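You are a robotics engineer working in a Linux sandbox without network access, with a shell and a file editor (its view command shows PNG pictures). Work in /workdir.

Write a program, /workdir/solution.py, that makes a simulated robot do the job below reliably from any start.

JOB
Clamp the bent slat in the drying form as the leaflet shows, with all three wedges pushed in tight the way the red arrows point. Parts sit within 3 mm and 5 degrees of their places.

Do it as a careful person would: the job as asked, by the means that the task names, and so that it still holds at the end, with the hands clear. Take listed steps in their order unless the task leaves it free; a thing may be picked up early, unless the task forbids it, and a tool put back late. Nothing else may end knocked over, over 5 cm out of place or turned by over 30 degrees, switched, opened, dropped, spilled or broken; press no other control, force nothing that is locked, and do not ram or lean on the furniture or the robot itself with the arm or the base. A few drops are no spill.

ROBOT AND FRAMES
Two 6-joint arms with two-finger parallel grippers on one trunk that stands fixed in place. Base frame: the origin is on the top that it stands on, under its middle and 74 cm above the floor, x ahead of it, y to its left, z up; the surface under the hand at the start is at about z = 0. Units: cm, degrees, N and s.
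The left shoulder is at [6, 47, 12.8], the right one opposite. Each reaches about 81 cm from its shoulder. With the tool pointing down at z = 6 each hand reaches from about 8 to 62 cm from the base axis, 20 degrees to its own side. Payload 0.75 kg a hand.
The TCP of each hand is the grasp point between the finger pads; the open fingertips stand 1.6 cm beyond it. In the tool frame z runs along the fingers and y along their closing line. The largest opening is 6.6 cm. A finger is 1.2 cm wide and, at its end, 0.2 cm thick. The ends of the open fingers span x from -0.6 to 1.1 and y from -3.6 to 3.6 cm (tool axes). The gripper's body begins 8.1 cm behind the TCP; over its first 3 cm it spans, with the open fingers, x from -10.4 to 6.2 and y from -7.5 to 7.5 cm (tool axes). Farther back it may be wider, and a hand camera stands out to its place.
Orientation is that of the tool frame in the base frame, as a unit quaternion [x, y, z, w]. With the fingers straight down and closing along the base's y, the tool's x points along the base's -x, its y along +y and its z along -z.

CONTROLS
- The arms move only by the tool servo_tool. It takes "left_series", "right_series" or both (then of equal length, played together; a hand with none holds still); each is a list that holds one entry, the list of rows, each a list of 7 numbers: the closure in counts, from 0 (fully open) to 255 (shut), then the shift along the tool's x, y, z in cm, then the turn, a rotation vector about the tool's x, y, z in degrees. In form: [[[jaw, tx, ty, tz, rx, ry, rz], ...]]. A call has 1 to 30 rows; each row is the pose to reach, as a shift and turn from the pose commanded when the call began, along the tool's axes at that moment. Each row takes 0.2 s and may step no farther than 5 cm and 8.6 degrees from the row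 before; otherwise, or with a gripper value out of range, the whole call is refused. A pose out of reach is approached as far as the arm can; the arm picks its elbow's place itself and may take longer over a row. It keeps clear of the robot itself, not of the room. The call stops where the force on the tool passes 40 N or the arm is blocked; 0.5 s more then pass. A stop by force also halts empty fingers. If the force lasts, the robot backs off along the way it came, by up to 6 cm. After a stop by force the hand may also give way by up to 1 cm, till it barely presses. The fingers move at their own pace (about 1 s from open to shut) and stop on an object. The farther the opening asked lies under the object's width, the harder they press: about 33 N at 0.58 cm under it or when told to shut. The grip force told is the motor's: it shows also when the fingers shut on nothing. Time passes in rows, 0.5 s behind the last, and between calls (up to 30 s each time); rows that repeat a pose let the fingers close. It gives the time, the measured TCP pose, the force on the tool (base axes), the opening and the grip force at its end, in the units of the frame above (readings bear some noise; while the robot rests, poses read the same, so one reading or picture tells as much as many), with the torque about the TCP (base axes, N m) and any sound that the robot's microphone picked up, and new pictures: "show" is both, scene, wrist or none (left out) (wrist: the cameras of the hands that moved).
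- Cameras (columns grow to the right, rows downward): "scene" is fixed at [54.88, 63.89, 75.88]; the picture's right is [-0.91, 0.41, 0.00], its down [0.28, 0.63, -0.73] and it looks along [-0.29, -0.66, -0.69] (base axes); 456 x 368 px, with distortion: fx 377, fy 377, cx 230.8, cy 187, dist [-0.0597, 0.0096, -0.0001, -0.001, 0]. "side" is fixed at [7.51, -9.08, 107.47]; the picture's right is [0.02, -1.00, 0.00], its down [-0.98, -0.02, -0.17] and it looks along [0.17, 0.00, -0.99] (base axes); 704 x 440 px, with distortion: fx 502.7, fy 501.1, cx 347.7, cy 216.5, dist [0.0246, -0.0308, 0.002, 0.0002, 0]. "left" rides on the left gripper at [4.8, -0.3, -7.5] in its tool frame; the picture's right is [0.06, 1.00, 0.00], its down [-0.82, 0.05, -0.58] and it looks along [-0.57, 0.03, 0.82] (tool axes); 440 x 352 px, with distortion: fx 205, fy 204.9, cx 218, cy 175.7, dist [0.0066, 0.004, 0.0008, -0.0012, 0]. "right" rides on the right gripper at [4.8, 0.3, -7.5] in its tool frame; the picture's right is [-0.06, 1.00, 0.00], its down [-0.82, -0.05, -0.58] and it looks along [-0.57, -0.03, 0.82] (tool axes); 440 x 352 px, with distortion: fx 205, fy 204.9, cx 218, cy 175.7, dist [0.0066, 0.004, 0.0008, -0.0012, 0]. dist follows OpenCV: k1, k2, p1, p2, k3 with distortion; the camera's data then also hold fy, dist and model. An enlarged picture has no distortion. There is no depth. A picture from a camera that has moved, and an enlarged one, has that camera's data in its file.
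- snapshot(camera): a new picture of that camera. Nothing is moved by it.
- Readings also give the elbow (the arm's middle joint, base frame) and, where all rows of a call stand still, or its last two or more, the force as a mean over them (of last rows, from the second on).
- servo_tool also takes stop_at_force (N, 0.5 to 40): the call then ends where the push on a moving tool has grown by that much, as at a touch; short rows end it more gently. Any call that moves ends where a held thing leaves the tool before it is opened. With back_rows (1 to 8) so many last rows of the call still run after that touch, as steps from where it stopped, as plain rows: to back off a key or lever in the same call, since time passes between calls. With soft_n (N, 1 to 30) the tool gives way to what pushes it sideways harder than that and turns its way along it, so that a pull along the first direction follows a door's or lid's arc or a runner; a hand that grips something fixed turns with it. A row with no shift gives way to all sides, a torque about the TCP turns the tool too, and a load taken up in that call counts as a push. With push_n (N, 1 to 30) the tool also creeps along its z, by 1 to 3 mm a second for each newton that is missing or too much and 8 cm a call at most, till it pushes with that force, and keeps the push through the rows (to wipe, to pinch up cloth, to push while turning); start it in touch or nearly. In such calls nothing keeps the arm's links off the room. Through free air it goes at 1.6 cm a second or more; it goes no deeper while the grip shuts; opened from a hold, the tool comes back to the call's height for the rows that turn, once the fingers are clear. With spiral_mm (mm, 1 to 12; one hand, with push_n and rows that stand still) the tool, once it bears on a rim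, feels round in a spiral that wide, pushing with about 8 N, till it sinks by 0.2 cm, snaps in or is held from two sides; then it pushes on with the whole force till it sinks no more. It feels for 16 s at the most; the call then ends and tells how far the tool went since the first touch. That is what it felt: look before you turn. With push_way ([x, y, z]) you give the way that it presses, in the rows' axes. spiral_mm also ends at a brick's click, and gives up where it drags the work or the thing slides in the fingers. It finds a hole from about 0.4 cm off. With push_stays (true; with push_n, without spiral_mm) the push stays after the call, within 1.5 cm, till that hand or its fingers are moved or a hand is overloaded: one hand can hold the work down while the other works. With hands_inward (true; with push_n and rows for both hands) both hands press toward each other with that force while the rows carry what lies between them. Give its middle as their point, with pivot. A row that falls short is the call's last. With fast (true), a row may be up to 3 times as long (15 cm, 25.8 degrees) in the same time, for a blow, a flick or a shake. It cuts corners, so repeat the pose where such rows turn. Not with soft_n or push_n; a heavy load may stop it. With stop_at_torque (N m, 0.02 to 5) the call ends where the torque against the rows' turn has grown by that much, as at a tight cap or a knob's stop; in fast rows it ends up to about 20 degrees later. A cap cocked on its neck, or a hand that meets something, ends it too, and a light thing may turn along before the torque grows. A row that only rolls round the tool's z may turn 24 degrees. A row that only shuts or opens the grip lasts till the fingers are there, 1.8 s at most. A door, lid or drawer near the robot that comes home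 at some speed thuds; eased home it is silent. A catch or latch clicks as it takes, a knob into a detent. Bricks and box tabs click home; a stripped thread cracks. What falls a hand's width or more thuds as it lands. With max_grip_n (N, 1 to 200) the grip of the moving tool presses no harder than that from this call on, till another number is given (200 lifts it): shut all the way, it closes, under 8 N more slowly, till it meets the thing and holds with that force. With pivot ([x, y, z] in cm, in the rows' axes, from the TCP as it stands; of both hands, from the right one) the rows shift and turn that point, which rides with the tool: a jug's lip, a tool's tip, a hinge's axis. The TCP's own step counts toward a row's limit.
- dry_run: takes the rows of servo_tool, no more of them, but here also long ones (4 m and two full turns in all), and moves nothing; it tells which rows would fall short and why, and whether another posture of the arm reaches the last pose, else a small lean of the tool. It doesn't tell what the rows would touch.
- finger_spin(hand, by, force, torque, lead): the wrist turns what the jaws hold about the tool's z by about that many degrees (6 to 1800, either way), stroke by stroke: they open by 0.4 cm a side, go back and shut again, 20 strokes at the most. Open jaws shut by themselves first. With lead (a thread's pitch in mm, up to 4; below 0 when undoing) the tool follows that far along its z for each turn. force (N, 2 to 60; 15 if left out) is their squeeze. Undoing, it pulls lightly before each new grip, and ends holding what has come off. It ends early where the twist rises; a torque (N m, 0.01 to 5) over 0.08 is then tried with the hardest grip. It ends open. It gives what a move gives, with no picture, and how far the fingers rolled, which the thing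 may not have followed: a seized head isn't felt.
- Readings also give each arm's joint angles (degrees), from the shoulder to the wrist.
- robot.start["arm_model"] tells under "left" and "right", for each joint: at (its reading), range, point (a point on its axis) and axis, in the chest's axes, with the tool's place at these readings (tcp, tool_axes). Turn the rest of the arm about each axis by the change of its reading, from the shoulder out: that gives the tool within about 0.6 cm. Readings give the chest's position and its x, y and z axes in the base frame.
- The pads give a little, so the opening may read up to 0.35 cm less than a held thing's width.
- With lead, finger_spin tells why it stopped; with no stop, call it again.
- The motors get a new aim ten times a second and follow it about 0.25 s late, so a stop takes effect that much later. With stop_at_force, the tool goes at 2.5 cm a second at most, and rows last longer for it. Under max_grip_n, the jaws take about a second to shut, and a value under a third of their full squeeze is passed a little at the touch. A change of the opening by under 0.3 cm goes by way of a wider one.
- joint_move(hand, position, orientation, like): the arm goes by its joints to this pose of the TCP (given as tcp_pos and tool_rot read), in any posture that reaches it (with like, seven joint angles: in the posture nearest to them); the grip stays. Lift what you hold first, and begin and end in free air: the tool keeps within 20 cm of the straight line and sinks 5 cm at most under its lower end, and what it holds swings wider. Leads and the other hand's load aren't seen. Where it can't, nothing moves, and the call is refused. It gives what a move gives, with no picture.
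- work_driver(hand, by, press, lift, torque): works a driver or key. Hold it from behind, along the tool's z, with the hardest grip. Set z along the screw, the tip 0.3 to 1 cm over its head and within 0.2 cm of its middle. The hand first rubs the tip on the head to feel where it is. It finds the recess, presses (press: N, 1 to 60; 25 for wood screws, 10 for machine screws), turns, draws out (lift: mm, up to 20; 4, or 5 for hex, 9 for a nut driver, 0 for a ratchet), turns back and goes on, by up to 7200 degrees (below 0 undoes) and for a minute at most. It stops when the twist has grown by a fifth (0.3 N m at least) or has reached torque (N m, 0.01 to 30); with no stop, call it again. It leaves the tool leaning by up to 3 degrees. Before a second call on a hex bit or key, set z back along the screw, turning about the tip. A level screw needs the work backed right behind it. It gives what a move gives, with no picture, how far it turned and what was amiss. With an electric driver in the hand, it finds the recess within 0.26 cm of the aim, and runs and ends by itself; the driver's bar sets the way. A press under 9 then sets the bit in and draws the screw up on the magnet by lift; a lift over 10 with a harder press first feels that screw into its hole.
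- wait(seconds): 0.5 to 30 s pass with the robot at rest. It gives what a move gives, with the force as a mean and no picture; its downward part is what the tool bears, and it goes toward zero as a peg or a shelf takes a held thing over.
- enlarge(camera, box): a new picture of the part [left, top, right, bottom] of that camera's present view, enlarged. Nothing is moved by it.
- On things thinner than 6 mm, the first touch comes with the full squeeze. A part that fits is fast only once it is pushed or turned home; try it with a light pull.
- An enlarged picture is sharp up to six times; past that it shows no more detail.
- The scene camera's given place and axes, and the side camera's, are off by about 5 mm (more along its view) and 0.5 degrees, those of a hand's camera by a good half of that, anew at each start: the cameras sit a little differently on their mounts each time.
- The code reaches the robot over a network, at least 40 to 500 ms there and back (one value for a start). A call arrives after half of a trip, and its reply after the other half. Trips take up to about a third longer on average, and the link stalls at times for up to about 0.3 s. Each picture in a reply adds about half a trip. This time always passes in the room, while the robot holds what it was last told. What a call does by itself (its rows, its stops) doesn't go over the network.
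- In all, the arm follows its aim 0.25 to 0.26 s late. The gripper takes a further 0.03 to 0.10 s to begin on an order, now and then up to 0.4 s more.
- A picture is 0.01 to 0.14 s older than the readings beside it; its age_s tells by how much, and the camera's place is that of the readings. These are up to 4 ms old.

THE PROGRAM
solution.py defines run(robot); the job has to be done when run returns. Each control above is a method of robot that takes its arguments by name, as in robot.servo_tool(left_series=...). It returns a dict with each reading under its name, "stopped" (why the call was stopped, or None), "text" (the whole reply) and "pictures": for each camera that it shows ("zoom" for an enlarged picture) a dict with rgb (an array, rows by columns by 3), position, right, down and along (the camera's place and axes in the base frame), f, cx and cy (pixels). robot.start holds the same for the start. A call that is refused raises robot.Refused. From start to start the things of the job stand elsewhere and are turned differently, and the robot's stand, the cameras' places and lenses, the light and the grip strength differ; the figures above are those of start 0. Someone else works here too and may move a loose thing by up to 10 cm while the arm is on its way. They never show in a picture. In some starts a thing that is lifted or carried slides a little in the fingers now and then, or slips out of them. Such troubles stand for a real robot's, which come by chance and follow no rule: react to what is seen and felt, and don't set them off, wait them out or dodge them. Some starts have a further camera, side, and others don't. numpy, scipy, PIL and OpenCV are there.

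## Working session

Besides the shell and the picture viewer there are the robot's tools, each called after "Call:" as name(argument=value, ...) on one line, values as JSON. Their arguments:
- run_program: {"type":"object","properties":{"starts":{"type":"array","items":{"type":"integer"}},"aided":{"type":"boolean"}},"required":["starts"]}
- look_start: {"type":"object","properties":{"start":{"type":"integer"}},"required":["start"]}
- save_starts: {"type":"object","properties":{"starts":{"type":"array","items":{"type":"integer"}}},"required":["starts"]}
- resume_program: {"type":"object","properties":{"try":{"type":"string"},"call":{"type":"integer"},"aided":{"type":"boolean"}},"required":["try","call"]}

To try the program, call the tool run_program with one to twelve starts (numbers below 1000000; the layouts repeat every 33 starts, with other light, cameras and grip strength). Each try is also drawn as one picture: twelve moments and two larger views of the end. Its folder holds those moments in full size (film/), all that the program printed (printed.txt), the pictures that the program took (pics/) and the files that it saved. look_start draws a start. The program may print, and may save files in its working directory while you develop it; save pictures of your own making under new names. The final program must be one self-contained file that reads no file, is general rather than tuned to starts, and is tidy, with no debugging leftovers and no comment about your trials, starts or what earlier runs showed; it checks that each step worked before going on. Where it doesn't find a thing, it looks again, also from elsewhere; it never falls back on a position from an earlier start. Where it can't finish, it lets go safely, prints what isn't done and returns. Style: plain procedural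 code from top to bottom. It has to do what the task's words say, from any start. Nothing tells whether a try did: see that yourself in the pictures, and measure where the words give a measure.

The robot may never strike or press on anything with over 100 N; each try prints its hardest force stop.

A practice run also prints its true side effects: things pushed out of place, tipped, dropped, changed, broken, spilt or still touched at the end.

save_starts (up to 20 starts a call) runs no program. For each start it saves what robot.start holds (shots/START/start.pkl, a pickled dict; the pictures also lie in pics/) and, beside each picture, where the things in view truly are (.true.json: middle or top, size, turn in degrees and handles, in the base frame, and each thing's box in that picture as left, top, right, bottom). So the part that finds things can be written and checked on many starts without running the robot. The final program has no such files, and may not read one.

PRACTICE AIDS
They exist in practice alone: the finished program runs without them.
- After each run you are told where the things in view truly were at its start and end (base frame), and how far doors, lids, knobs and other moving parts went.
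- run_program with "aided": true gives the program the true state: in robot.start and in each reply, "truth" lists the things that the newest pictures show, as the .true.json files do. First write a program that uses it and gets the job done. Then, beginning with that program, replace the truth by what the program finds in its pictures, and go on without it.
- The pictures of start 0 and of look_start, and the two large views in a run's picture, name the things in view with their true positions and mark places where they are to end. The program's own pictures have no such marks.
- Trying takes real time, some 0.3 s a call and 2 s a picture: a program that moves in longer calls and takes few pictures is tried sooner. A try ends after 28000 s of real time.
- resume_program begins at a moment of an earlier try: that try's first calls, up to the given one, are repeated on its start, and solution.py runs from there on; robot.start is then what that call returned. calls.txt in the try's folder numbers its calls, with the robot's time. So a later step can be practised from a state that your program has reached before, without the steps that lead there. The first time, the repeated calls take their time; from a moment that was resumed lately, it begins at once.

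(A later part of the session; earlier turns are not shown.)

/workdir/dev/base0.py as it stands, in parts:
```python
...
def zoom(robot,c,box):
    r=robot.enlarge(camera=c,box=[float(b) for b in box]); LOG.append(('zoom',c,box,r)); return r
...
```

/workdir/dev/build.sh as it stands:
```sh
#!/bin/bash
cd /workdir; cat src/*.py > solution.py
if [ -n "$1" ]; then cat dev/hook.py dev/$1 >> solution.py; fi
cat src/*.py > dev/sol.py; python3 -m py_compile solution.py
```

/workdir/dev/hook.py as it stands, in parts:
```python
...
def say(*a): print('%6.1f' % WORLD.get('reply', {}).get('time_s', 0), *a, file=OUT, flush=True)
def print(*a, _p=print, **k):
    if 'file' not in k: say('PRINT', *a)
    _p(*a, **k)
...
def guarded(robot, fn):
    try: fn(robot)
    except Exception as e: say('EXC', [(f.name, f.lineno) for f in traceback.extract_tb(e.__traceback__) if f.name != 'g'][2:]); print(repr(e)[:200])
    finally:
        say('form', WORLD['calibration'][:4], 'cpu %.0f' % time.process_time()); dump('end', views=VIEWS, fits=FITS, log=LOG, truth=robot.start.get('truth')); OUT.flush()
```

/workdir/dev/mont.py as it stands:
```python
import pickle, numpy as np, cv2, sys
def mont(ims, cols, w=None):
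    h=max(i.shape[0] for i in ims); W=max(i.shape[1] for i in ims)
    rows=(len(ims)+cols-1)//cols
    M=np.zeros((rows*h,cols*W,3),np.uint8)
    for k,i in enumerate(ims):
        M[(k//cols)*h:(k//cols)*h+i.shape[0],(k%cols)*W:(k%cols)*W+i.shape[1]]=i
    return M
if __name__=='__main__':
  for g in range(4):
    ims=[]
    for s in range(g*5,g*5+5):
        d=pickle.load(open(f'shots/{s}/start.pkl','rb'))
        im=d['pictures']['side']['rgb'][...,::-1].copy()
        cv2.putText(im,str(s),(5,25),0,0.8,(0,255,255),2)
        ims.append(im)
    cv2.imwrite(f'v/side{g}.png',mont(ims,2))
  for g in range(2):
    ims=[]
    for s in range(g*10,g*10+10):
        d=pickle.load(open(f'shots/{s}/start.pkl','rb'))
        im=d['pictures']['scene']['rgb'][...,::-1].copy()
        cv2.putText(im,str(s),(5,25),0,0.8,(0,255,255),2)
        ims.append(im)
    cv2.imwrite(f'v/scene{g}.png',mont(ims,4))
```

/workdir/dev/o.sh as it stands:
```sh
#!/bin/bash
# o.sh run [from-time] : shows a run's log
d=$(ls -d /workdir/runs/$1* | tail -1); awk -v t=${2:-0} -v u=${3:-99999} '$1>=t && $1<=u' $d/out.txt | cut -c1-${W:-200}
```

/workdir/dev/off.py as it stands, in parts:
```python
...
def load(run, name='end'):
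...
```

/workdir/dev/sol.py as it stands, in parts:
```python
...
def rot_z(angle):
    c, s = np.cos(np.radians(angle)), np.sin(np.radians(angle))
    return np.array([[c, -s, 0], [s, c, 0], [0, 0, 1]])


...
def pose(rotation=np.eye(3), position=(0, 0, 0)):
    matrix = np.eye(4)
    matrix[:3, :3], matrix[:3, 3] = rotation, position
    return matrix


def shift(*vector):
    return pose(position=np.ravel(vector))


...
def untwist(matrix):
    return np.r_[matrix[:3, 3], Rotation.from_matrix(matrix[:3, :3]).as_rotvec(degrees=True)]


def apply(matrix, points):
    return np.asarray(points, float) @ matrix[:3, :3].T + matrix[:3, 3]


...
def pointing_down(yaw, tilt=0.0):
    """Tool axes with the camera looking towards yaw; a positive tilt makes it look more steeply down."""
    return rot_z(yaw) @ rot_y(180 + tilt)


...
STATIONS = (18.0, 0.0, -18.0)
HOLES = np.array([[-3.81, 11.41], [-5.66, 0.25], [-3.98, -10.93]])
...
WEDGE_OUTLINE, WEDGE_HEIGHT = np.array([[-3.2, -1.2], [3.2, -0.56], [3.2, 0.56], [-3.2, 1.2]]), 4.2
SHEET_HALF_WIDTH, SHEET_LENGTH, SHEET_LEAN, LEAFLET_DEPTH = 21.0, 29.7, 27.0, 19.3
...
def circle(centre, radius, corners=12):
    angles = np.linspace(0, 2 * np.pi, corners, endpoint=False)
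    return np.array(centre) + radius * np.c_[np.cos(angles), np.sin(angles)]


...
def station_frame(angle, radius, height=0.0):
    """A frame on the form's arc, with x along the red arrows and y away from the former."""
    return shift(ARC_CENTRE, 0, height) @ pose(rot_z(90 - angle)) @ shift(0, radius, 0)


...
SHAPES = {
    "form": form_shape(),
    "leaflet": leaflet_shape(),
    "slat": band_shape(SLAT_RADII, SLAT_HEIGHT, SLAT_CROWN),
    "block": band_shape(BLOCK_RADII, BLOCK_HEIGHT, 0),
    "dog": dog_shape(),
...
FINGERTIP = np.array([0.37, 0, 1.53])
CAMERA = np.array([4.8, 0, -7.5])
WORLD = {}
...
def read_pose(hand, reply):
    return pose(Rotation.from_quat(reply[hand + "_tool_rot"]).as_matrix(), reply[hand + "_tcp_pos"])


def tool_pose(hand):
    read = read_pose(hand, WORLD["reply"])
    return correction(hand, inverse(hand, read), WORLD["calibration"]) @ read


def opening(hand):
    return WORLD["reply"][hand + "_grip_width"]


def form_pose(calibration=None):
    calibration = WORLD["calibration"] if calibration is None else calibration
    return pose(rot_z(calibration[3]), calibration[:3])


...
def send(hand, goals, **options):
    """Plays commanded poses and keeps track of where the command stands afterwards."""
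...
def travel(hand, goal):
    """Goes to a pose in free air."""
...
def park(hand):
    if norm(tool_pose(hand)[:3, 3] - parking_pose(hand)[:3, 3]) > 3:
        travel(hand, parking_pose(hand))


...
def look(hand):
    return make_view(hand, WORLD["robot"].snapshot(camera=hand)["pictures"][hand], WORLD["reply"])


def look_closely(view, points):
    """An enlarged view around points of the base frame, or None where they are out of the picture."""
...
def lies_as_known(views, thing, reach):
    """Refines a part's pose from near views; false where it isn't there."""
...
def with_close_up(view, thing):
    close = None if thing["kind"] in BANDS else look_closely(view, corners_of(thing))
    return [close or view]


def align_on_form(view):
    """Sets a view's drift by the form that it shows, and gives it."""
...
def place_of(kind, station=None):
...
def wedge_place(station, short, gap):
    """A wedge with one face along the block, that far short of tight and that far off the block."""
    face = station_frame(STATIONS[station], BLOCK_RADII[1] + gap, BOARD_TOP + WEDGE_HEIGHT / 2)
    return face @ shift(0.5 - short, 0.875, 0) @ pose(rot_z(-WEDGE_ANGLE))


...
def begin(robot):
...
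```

```bash
cd /workdir
ls runs/001_start0/pics runs/003_start0/pics runs/004_start0/pics runs/005_start0/pics v | tr '\n' ' ' | cut -c1-2500
```

```text
runs/001_start0/pics: 000_left.json 000_left.png 000_right.json 000_right.png 000_scene.json 000_scene.png 000_side.json 000_side.png 001_zoom.json 001_zoom.png 002_zoom.json 002_zoom.png 003_zoom.json 003_zoom.png 004_zoom.json 004_zoom.png 005_zoom.json 005_zoom.png 006_zoom.json 006_zoom.png 007_zoom.json 007_zoom.png 008_zoom.json 008_zoom.png  runs/003_start0/pics: 000_left.json 000_left.png 000_right.json 000_right.png 000_scene.json 000_scene.png 000_side.json 000_side.png 003_side.json 003_side.png 005_zoom.json 005_zoom.png 006_zoom.json 006_zoom.png 007_zoom.json 007_zoom.png 008_zoom.json 008_zoom.png 009_zoom.json 009_zoom.png 010_zoom.json 010_zoom.png 011_zoom.json 011_zoom.png 012_zoom.json 012_zoom.png 013_zoom.json 013_zoom.png 014_zoom.json 014_zoom.png 015_zoom.json 015_zoom.png 016_left.json 016_left.png 018_left.json 018_left.png 019_left.json 019_left.png 020_left.json 020_left.png 021_left.json 021_left.png 023_left.json 023_left.png 024_left.json 024_left.png  runs/004_start0/pics: 000_left.json 000_left.png 000_right.json 000_right.png 000_scene.json 000_scene.png 000_side.json 000_side.png 003_left.json 003_left.png 005_left.json 005_left.png 006_left.json 006_left.png 008_left.json 008_left.png 009_left.json 009_left.png 011_zoom.json 011_zoom.png 012_zoom.json 012_zoom.png 013_left.json 013_left.png 015_left.json 015_left.png 016_left.json 016_left.png 018_left.json 018_left.png 019_left.json 019_left.png 020_zoom.json 020_zoom.png 021_zoom.json 021_zoom.png 023_left.json 023_left.png 024_left.json 024_left.png 025_left.json 025_left.png 027_left.json 027_left.png 028_left.json 028_left.png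 029_zoom.json 029_zoom.png 030_zoom.json 030_zoom.png 031_left.json 031_left.png 033_left.json 033_left.png 034_left.json 034_left.png 035_left.json 035_left.png 036_left.json 036_left.png 038_zoom.json 038_zoom.png 039_zoom.json 039_zoom.png 040_left.json 040_left.png 041_left.json 041_left.png 044_right.json 044_right.png 046_right.json 046_right.png 047_right.json 047_right.png 049_right.json 049_right.png 050_right.json 050_right.png 052_zoom.json 052_zoom.png 053_zoom.json 053_zoom.png 054_right.json 054_right.png 055_right.json 055_right.png 057_right.json 057_right.png 058_right.json 058_right.png 059_right.json 059_right.png 061_zoom.json 061_zoom.png 062_zoom.json 062_zoom.png 063_right.json 063_right.png 064_right.json 064_right.png 066_right.json 066_right.png 067_right.json 067_right.png 068_right.json 068_right.png 070_zoom.json 
```

```bash
cd /workdir && python3 - <<'E'
import sys,glob; sys.path.insert(0,'dev')
from off import *
ims=[cv2.resize(cv2.imread(f),(330,264)) for f in sorted(glob.glob('runs/003_start0/pics/*zoom.png'))]
cv2.imwrite('v/a.png',mont(ims,4))
E
```

```text
(no output)
```

View /workdir/v/a.png

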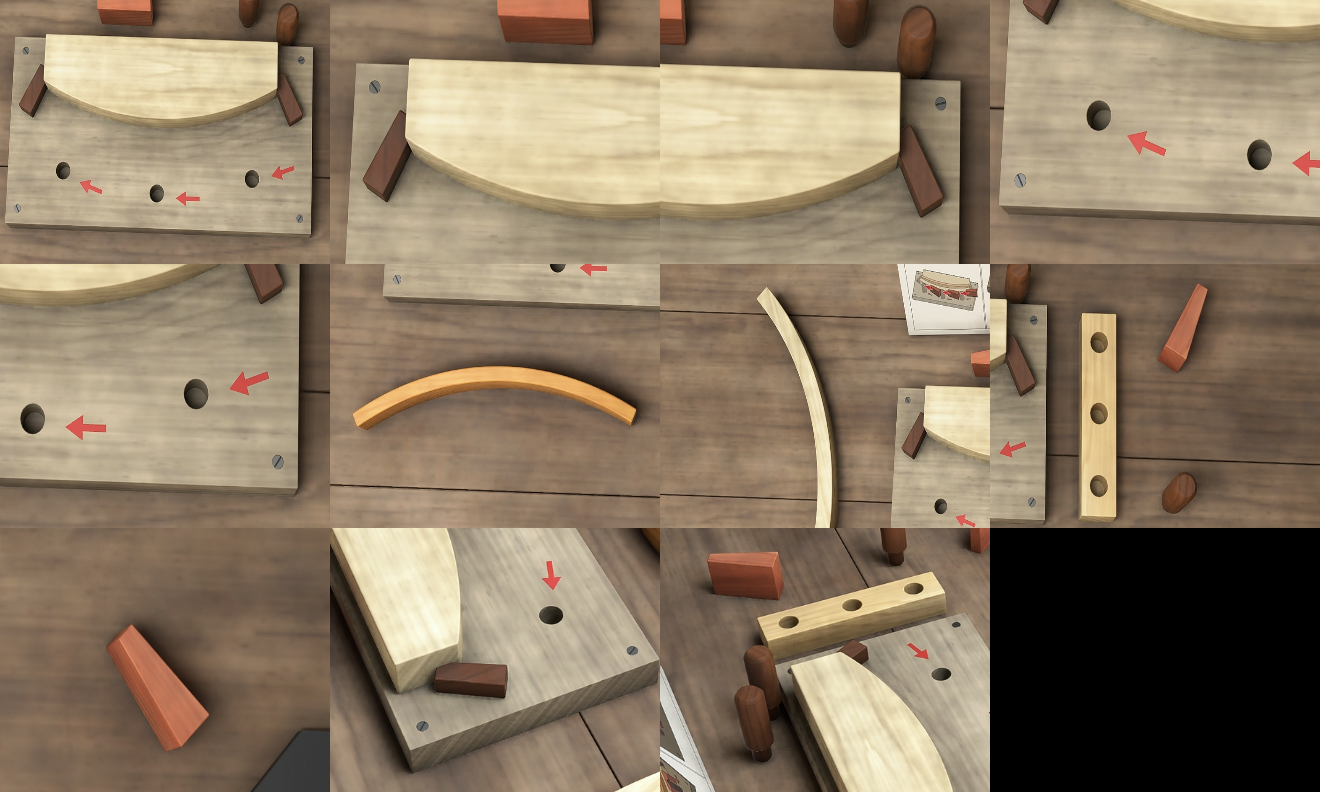

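```bash
cd /workdir && cat > dev/t_leaf.py <<'E'
def job(robot):
    begin(robot)
    d = pickle.load(open('/workdir/runs/015_start7/end.pkl', 'rb'))['W']
    for k in ('calibration', 'things', 'form_found', 'wall'): WORLD[k] = d[k]
    L = WORLD['things'][0]['pose']; up = rot_z(-SHEET_LEAN)[:, 1]
    park('left')
    for along in (13, 0, -13):
        spot = apply(L, up * 6.5 + [0, 0, along]); axes = pointing_down(0, -35)
        eye = spot - axes @ [-0.36, 0, 0.93] * 24
        travel('right', pose(axes, eye - axes @ CAMERA)); v = look('right')
        look_closely(v, np.array([apply(L, up * (6.5 + a) + [0, 0, along + b]) for a in (-3, 3) for b in (-4.5, 4.5)]))
        for b0 in (-3, 0, 3): look_closely(v, np.array([apply(L, up * (6 + a) + [0, 0, along + b0 + b]) for a in (-1, 1) for b in (-1, 1)]))
def run(robot): guarded(robot, job)
E
dev/build.sh t_leaf.py
```

```text
(no output)
```

Call:
run_program(starts=[7], aided=true)

```text
start 7: the program ran to its end; ended at 20 s after 17 calls; force stops 0; side effects: none; picture: runs/017_start7/film.png
truly, at the start (base frame, cm): bent slat middle [36.0, 22.5, 2.6], turned -173.0 degrees; curved clamping block middle [43.6, 38.8, 1.5], turned -17.0 degrees; bench dog middle [24.5, -15.8, 3.8], turned -104.0 degrees; wedge middle [37.9, -42.3, 2.1], turned 67.0 degrees; bench dog middle [48.6, -4.6, 3.8], turned -50.0 degrees; wedge middle [18.5, -25.0, 2.1], turned -156.0 degrees; bench dog middle [19.1, -11.2, 3.8], turned -174.0 degrees; wedge middle [28.3, -37.3, 2.1], turned 153.0 degrees; dog stand middle [35.0, -25.0, 1.3], turned -90.0 degrees; leaflet middle [62.7, -1.5, 13.3], turned -90.0 degrees
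truly, at the end (base frame, cm): bent slat middle [36.0, 22.5, 2.6], turned -173.0 degrees; curved clamping block middle [43.6, 38.8, 1.5], turned -17.0 degrees; bench dog middle [24.5, -15.8, 3.8], turned -104.0 degrees; wedge middle [37.9, -42.3, 2.1], turned 67.0 degrees; bench dog middle [48.6, -4.6, 3.8], turned -50.0 degrees; wedge middle [18.5, -25.0, 2.1], turned -156.0 degrees; bench dog middle [19.1, -11.2, 3.8], turned -174.0 degrees; wedge middle [28.3, -37.3, 2.1], turned 153.0 degrees; leaflet middle [62.7, -1.5, 13.3], turned -90.0 degrees; dog stand middle [35.0, -25.0, 1.3], turned -90.0 degrees; wide splat middle [31.2, 64.7, 1.0], turned -1.0 degrees; narrow slat middle [22.5, 64.7, 1.0], turned 2.0 degrees; narrow slat middle [39.7, 64.7, 1.0], turned -3.0 degrees; round peg middle [47.0, 64.0, 2.3], turned -90.0 degrees; peg stand middle [47.0, 66.5, 0.9], turned -90.0 degrees; round peg middle [47.0, 69.0, 2.3], turned -90.0 degrees
Trouble("the right arm doesn't get to where it was sent")
```

```bash
cd /workdir && python3 - <<'E'
import sys,glob; sys.path.insert(0,'dev')
from off import *
fs=sorted(glob.glob('runs/017_start7/pics/*zoom.png')); print(fs[:2],len(fs),cv2.imread(fs[0]).shape)
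ims=[cv2.resize(cv2.imread(f),(400,320)) for f in fs]
cv2.imwrite('v/a.png',mont(ims,4))
E
```

```text
['runs/017_start7/pics/007_zoom.png', 'runs/017_start7/pics/008_zoom.png'] 8 (351, 440, 3)
```

View /workdir/v/a.png

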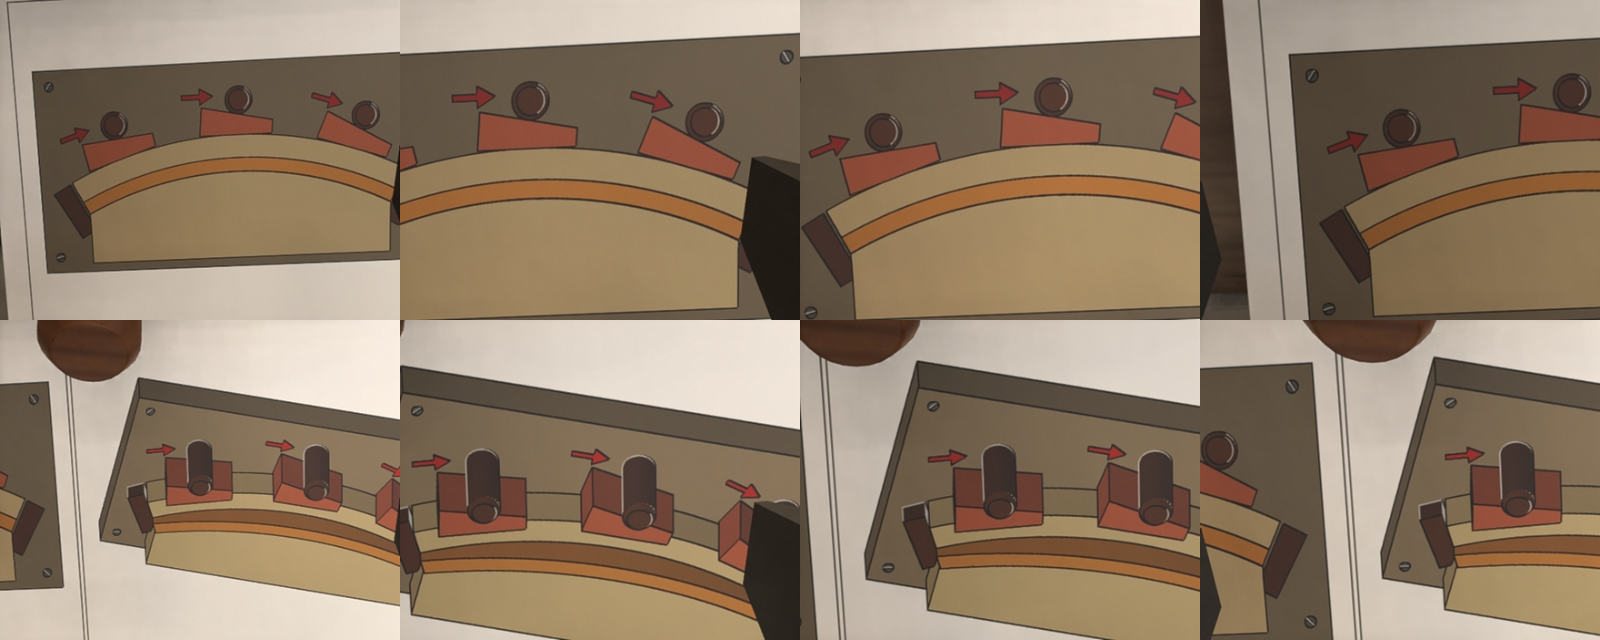

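```bash
cd /workdir && cat > /tmp/x.py <<'E'
import sys,glob; sys.path.insert(0,'dev')
from off import *
from scipy.optimize import least_squares
d,vs=load('017_start7')
# first overview zoom gives the homography from screws/corners, then carried to the closer zooms through the camera
def K(v): return np.array([[v['focal'][0],0,v['centre'][0]],[0,v['focal'][1],v['centre'][1]],[0,0,1]])
zs=[v for v in vs if v['focal'][0]>400][:4]
s=440/400
src=np.float32([[-7.57,-16.615],[7.57,-16.615],[-3.98,-10.93],[-5.66,.25],[-3.81,11.41],[8.23,-13.61],[8.23,13.61],[-8.98,-18],[8.98,-18]])
dst=np.float32([[48.5,87.5],[61,257.5],[114,124.5],[238,99],[365.5,115],[94,262.5],[390,250],[32.5,71.5],[47.5,272.5]])*s
H0,_=cv2.findHomography(src,dst); print(cv2.perspectiveTransform(src[None],H0)[0]-dst)
sc=40; A=np.array([[0,1/sc,-9.5],[1/sc,0,-19],[0,0,1]]); acc=np.zeros((19*sc,38*sc,3),np.float32); w=np.zeros((19*sc,38*sc,1),np.float32)
for i,v in enumerate(zs):
    R=v['camera'][:3,:3].T@zs[0]['camera'][:3,:3]; H=K(v)@R@inv(K(zs[0]))@H0@A
    wt=(0.05 if i==0 else 1)
    acc+=wt*cv2.warpPerspective(np.float32(v['pic']['rgb']),H,(38*sc,19*sc),flags=cv2.INTER_CUBIC|cv2.WARP_INVERSE_MAP)
    w+=wt*cv2.warpPerspective(np.ones(v['mask'].shape,np.float32),H,(38*sc,19*sc),flags=cv2.INTER_CUBIC|cv2.WARP_INVERSE_MAP)[...,None]
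im=np.uint8(np.clip(acc/np.maximum(w,1e-3)*1.5,0,255))[...,::-1].copy(); cv2.imwrite('/tmp/rect.png',im)
def poly(p,col):
    q=np.c_[(p[:,1]+19)*sc,(p[:,0]+9.5)*sc]; cv2.polylines(im,[np.int32(q*16)],True,col,1,cv2.LINE_AA,4)
for st in range(3):
    poly(apply(place_of('wedge',st),np.c_[WEDGE_OUTLINE,np.zeros(4)]),(0,255,0)); poly(circle(HOLES[st],1.2,30),(0,255,0))
for k in('slat','block'): poly(apply(place_of(k),np.c_[SHAPES[k]['solids'][0][0],np.zeros(38)]),(0,255,0))
for o,_,_ in SHAPES['form']['solids']: poly(o,(255,200,0))
cv2.imwrite('v/a.png',im)
E
python3 /tmp/x.py
```

```text
[[ 0.22 -0.46]
 [ 0.14 -0.68]
 [ 0.3   0.9 ]
 [ 0.22  0.39]
 [-0.3  -0.61]
 [-0.37  0.16]
 [ 0.12  0.17]
 [-0.39 -0.07]
 [ 0.05  0.18]]
```

View /workdir/v/a.png

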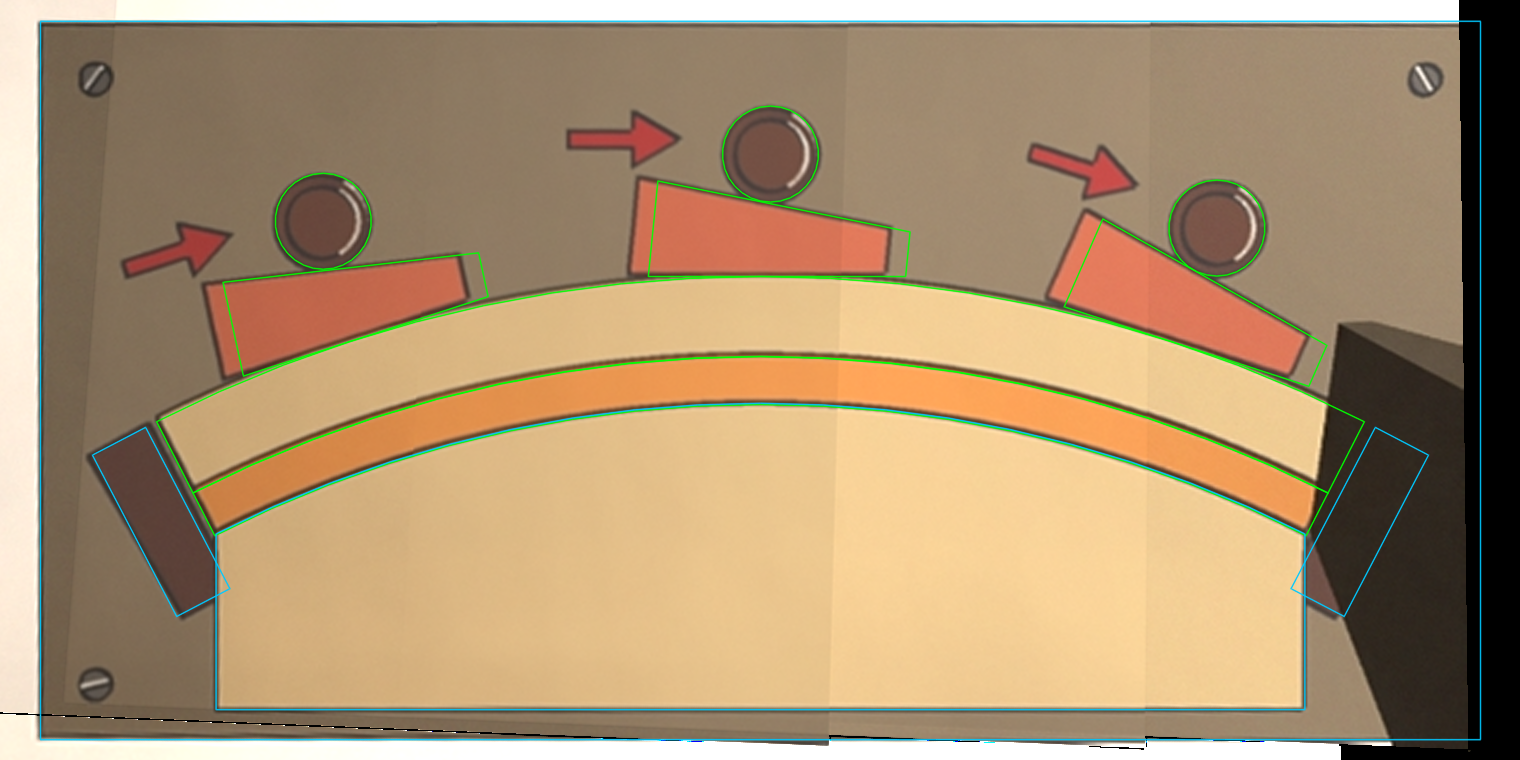

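```bash
cd /workdir
awk '$2>495 && $2<516' runs/015_start6/calls.txt | tr '\n' ';' | sed 's/ s servo_tool//g'
cat > dev/t_force.py <<'E'
ST = 0
def job(robot):
    d = pickle.load(open('/workdir/runs/015_start6/end.pkl', 'rb'))
    WORLD.update(d['W']); WORLD.update(robot=robot, reply=robot.start, held={})
    WORLD['things'] = [t for t in WORLD['things'] if t['kind'] not in ('wedge', 'dog')]
    F = form_pose()
    dog = dict(kind='dog', pose=F @ place_of('dog', ST), loose=1.5); wedge = dict(kind='wedge', pose=F @ wedge_place(ST, 2.0, 0.19), loose=0.5); WORLD['things'] += [dog, wedge]
    hand = 'right'; arm = WORLD['arms'][hand]; arm['command'] = read_pose(hand, robot.start); arm['jaw'] = 0
    frame = F @ wedge_place(ST, 0.5, 0.05); direction = (F @ station_frame(STATIONS[ST], 30))[:3, 0]
    last = [apply(tool_pose(hand), FINGERTIP)]
    def show(tag):
        T = WORLD['reply'].get('truth', []); tip = apply(tool_pose(hand), FINGERTIP)
        wedge['pose'] = shift(direction * max(0, (tip - last[0]) @ direction)) @ wedge['pose']; last[0] = tip
        v = look(hand); align_on_form(v); lies_as_known(with_close_up(v, wedge), wedge, 0.5); lies_as_known(with_close_up(v, dog), dog, 0.3)
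        say(tag, apply(inv(frame), tip), 'F', np.array(WORLD['reply'][hand + '_contact_force']) @ frame[:3, :3], 'W', untwist(inv(frame) @ wedge['pose']), 'D', (inv(frame) @ dog['pose'])[:2, 2] * 57.3,
            [(t['centre'], t['yaw'], t.get('tilt')) for t in T if t['name'] in ('bench dog', 'wedge') and 5 < t['centre'][1] < 12])
    for k in range(14):
        r = send(hand, [shift(direction * s) @ arm['command'] for s in ((0.1, 0.15, 0.15) if k else (0.5, 1, 1.3, 1.3))], show='wrist'); show('push')
def run(robot): guarded(robot, job)
E
dev/build.sh t_force.py
```

```text
249 495.1 s snapshot;250 495.6 s enlarge;251 499.8;252 502.5;253 503.6;254 505.6;255 506.8;256 511.4;257 512.8;258 514.8;
```

View /workdir/start0/pics/000_side.png

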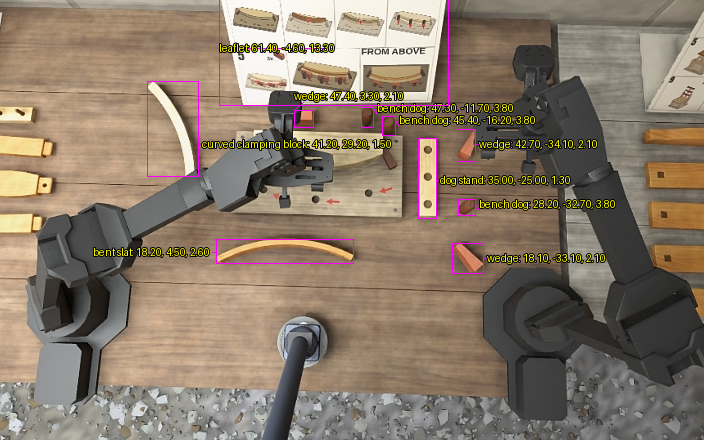

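Call:
resume_program(try="015_start6", call=255, aided=true)

```text
start 6: the program ran to its end; ended at 548 s after 56 calls; force stops 0; side effects: df wedge1 is still touched; picture: runs/018_start6/film.png
truly, at the start (base frame, cm): bent slat middle [33.6, 21.4, 2.6], turned -8.0 degrees; curved clamping block middle [33.6, 40.9, 1.5], turned 28.0 degrees; bench dog middle [47.3, -42.2, 3.8], turned 176.0 degrees; wedge middle [30.0, -40.8, 2.1], turned -171.0 degrees; bench dog middle [13.0, -24.0, 3.8], turned 69.0 degrees; wedge middle [52.9, -30.8, 2.1], turned 24.0 degrees; bench dog middle [48.5, -3.6, 3.8], turned 40.0 degrees; wedge middle [49.1, -13.7, 2.1], turned -103.0 degrees; dog stand middle [35.0, -25.0, 1.3], turned -90.0 degrees; leaflet middle [62.7, -1.5, 13.3], turned -90.0 degrees
truly, at the end (base frame, cm): bent slat middle [36.5, -1.3, 5.4], turned -90.0 degrees; curved clamping block middle [35.0, -1.3, 4.3], turned -90.0 degrees; bench dog middle [29.3, -1.2, 4.6], turned 124.0 degrees; wedge middle [33.4, 10.2, 5.1], turned -114.0 degrees; bench dog middle [30.9, 10.1, 4.7], turned 148.0 degrees; wedge middle [52.9, -30.8, 2.1], turned 24.0 degrees; bench dog middle [31.0, -12.5, 4.6], turned -17.0 degrees; wedge middle [49.1, -13.7, 2.1], turned -103.0 degrees; leaflet middle [62.7, -1.5, 13.3], turned -90.0 degrees; dog stand middle [35.0, -25.0, 1.3], turned -90.0 degrees; wide splat middle [31.2, 64.7, 1.0], turned -1.0 degrees; narrow slat middle [22.5, 64.7, 1.0], turned 2.0 degrees; narrow slat middle [39.7, 64.7, 1.0], turned -3.0 degrees; peg stand middle [47.0, 66.5, 0.9], turned -90.0 degrees
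```

```bash
cd /workdir && W=230 dev/o.sh 018 | grep -v "    send\|lies\|form v"; dev/o.sh 018 | grep "lies\|form v" | tail -3
```

```text
 503.4 push [-4.11  0.04 -0.56] F [-6.36 -0.93  0.3 ] W [-0.17  0.1  -0.01 -0.06  0.01 -0.4 ] D [0. 0.] [([33.0, 8.8, 4.9], -115.0, 0), ([31.1, 10.0, 4.6], 147.0, 0)]
 506.8 push [-4.    0.05 -0.56] F [-6.32 -1.02  0.2 ] W [-0.    0.09 -0.03 -0.23  0.02 -0.72] D [0. 0.] [([33.0, 9.0, 4.9], -115.0, 0), ([31.1, 10.0, 4.6], 147.0, 0)]
 509.9 push [-3.85  0.06 -0.54] F [-6.96 -1.3  -0.3 ] W [ 0.14  0.06 -0.04 -0.34  0.03 -0.99] D [0. 0.] [([33.1, 9.1, 4.9], -114.0, 0), ([31.1, 10.0, 4.6], 147.0, 0)]
 513.3 push [-3.7   0.04 -0.57] F [-6.17 -1.61  0.3 ] W [ 0.36  0.08 -0.08 -0.56  0.05 -0.44] D [0. 0.] [([33.1, 9.2, 4.9], -114.0, 0), ([31.1, 10.0, 4.6], 147.0, 0)]
 516.6 push [-3.56  0.06 -0.55] F [-6.99 -0.98  0.3 ] W [ 0.5   0.06 -0.1  -0.69  0.07 -0.43] D [0. 0.] [([33.2, 9.3, 4.9], -114.0, 0), ([31.1, 10.0, 4.6], 147.0, 0)]
 520.0 push [-3.52  0.07 -0.59] F [-7.99 -1.2   0.3 ] W [ 0.55  0.06 -0.12 -0.83  0.08 -0.51] D [0. 0.] [([33.2, 9.4, 4.9], -114.0, 0), ([31.1, 10.0, 4.6], 147.0, 0)]
 523.4 push [-3.43  0.09 -0.81] F [-10.17  -0.96  -0.1 ] W [ 0.64  0.07 -0.12 -0.83  0.08 -0.51] D [0. 0.] [([33.2, 9.5, 4.9], -114.0, 1), ([31.1, 10.0, 4.6], 148.0, 1)]
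 526.6 push [-3.34  0.1  -0.87] F [-11.94  -1.4    0.9 ] W [ 0.73  0.08 -0.12 -0.83  0.08 -0.51] D [0. 0.] [([33.2, 9.6, 5.0], -114.0, 1), ([31.1, 10.0, 4.6], 149.0, 1)]
 529.8 push [-3.25  0.09 -0.91] F [-11.67  -0.52   1.3 ] W [ 0.82  0.09 -0.12 -0.83  0.08 -0.51] D [0. 0.] [([33.3, 9.7, 5.0], -114.0, 2), ([31.0, 10.0, 4.6], 149.0, 2)]
 533.0 push [-3.15  0.08 -0.91] F [-12.61  -0.61  -0.2 ] W [ 0.92  0.1  -0.12 -0.83  0.08 -0.51] D [0. 0.] [([33.3, 9.7, 5.0], -114.0, 2), ([31.0, 10.0, 4.7], 149.0, 3)]
 536.3 push [-3.06  0.06 -0.97] F [-12.22  -0.76   0.3 ] W [ 1.    0.11 -0.12 -0.83  0.08 -0.51] D [0. 0.] [([33.3, 9.8, 5.0], -114.0, 3), ([31.0, 10.1, 4.7], 149.0, 3)]
 539.4 push [-2.99  0.04 -1.07] F [-15.03  -1.33   0.6 ] W [ 1.07  0.11 -0.12 -0.83  0.08 -0.51] D [0. 0.] [([33.4, 9.9, 5.1], -114.0, 3), ([31.0, 10.1, 4.7], 149.0, 5)]
 542.5 push [-2.9   0.03 -1.13] F [-12.87  -0.28   1.8 ] W [ 1.16  0.12 -0.12 -0.83  0.08 -0.51] D [0. 0.] [([33.4, 10.0, 5.1], -114.0, 4), ([30.9, 10.1, 4.7], 149.0, 6)]
 545.8 push [-2.82  0.02 -1.08] F [-14.03  -0.35   1.8 ] W [ 1.23  0.13 -0.12 -0.83  0.08 -0.51] D [0. 0.] [([33.4, 10.1, 5.1], -114.0, 4), ([30.9, 10.1, 4.7], 148.0, 6)]
 545.8 form [34.44 -1.5  -0.14  0.08] cpu 12
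 545.8    form v[39] share 0.90 n 27 [ 0.02 -0.04 -0.08 -0.02 -0.01 -0.01]
 545.8    lies wedge False v[40] share 0.00 n 0 change [ 0. -0.  0.  0.  0. -0.]
 545.8    lies dog False v[41] share 1.00 n 1 change [0. 0. 0. 0. 0. 0.]
```

```bash
cd /workdir && ls -la . src dev && wc -l src/*.py
```

```text
.:
total 136
drwxr-xr-x 10 agent agent  4096 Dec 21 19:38 .
drwxr-xr-x 22 root  root   4096 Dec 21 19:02 ..
drwxr-xr-x  2 agent agent  4096 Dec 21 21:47 __pycache__
drwxr-xr-x  2 agent agent  4096 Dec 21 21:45 dev
drwxr-xr-x  2 agent agent  4096 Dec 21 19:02 pics
drwxr-xr-x 34 agent agent  4096 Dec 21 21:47 runs
drwxr-xr-x 22 agent agent  4096 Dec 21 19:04 shots
-rw-r--r--  1 agent agent 92076 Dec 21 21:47 solution.py
drwxr-xr-x  2 agent agent  4096 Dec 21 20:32 src
drwxr-xr-x  3 agent agent  4096 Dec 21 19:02 start0
drwxr-xr-x  2 agent agent  4096 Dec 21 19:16 v

dev:
total 115704
drwxr-xr-x  2 agent agent     4096 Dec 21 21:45 .
drwxr-xr-x 10 agent agent     4096 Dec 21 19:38 ..
-rw-r--r--  1 agent agent  3634804 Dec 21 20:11 acc.pkl
-rw-r--r--  1 agent agent     2590 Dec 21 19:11 base0.py
-rwxr-xr-x  1 agent agent      176 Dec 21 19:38 build.sh
-rw-r--r--  1 agent agent 56132954 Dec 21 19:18 cal1.pkl
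-rw-r--r--  1 agent agent     2039 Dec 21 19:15 cal1.py
-rw-r--r--  1 agent agent 56141797 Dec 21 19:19 cal2.pkl
-rw-r--r--  1 agent agent     2285 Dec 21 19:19 cal2.py
-rw-r--r--  1 agent agent     2076 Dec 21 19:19 cal3.py
-rw-r--r--  1 agent agent      516 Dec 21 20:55 crop.py
-rw-r--r--  1 agent agent     1165 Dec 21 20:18 det.py
-rw-r--r--  1 agent agent     1061 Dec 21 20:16 det2.py
-rw-r--r--  1 agent agent     4510 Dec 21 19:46 dims.py
-rw-r--r--  1 agent agent     3840 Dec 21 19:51 dims2.py
-rw-r--r--  1 agent agent     3245 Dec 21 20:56 dims3.py
-rw-r--r--  1 agent agent     2629 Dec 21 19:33 fing.py
-rw-r--r--  1 agent agent     1032 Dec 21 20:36 fits.py
-rw-r--r--  1 agent agent    20469 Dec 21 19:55 fitted.pkl
-rw-r--r--  1 agent agent  2301849 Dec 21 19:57 fitted2.pkl
-rw-r--r--  1 agent agent     1700 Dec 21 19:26 fr.py
-rw-r--r--  1 agent agent     1063 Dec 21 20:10 gmm.py
-rw-r--r--  1 agent agent     1114 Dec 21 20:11 gmm2.py
-rw-r--r--  1 agent agent     1095 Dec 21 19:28 hand.py
-rw-r--r--  1 agent agent     4596 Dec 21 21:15 hook.py
-rw-r--r--  1 agent agent      568 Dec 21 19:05 lay.py
-rw-r--r--  1 agent agent      445 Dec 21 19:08 m.py
-rw-r--r--  1 agent agent      972 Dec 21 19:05 mont.py
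-rwxr-xr-x  1 agent agent      177 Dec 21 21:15 o.sh
-rw-r--r--  1 agent agent     2121 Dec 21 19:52 off.py
-rw-r--r--  1 agent agent    85868 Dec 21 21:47 sol.py
-rw-r--r--  1 agent agent      865 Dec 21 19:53 stats.py
-rw-r--r--  1 agent agent     2732 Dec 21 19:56 stats2.py
-rw-r--r--  1 agent agent     1010 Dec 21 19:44 t_close.py
-rw-r--r--  1 agent agent     1612 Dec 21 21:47 t_force.py
-rw-r--r--  1 agent agent       79 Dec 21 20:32 t_job.py
-rw-r--r--  1 agent agent      801 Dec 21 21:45 t_leaf.py
-rw-r--r--  1 agent agent     1508 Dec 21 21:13 t_pin.py
-rw-r--r--  1 agent agent     1049 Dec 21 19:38 t_survey.py
-rw-r--r--  1 agent agent     1612 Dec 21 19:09 tri.py
-rw-r--r--  1 agent agent     6902 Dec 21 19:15 vis0.py

src:
total 104
drwxr-xr-x  2 agent agent  4096 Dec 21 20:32 .
drwxr-xr-x 10 agent agent  4096 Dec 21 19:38 ..
-rw-r--r--  1 agent agent 12819 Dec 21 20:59 10_geometry.py
-rw-r--r--  1 agent agent 15130 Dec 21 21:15 20_arm.py
-rw-r--r--  1 agent agent 14462 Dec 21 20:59 30_views.py
-rw-r--r--  1 agent agent 15885 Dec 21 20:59 40_finding.py
-rw-r--r--  1 agent agent 10077 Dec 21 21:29 50_planning.py
-rw-r--r--  1 agent agent 10790 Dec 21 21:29 60_handling.py
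-rw-r--r--  1 agent agent  6705 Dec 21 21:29 90_run.py
  281 src/10_geometry.py
  327 src/20_arm.py
  254 src/30_views.py
  276 src/40_finding.py
  173 src/50_planning.py
  247 src/60_handling.py
  157 src/90_run.py
 1715 total
```

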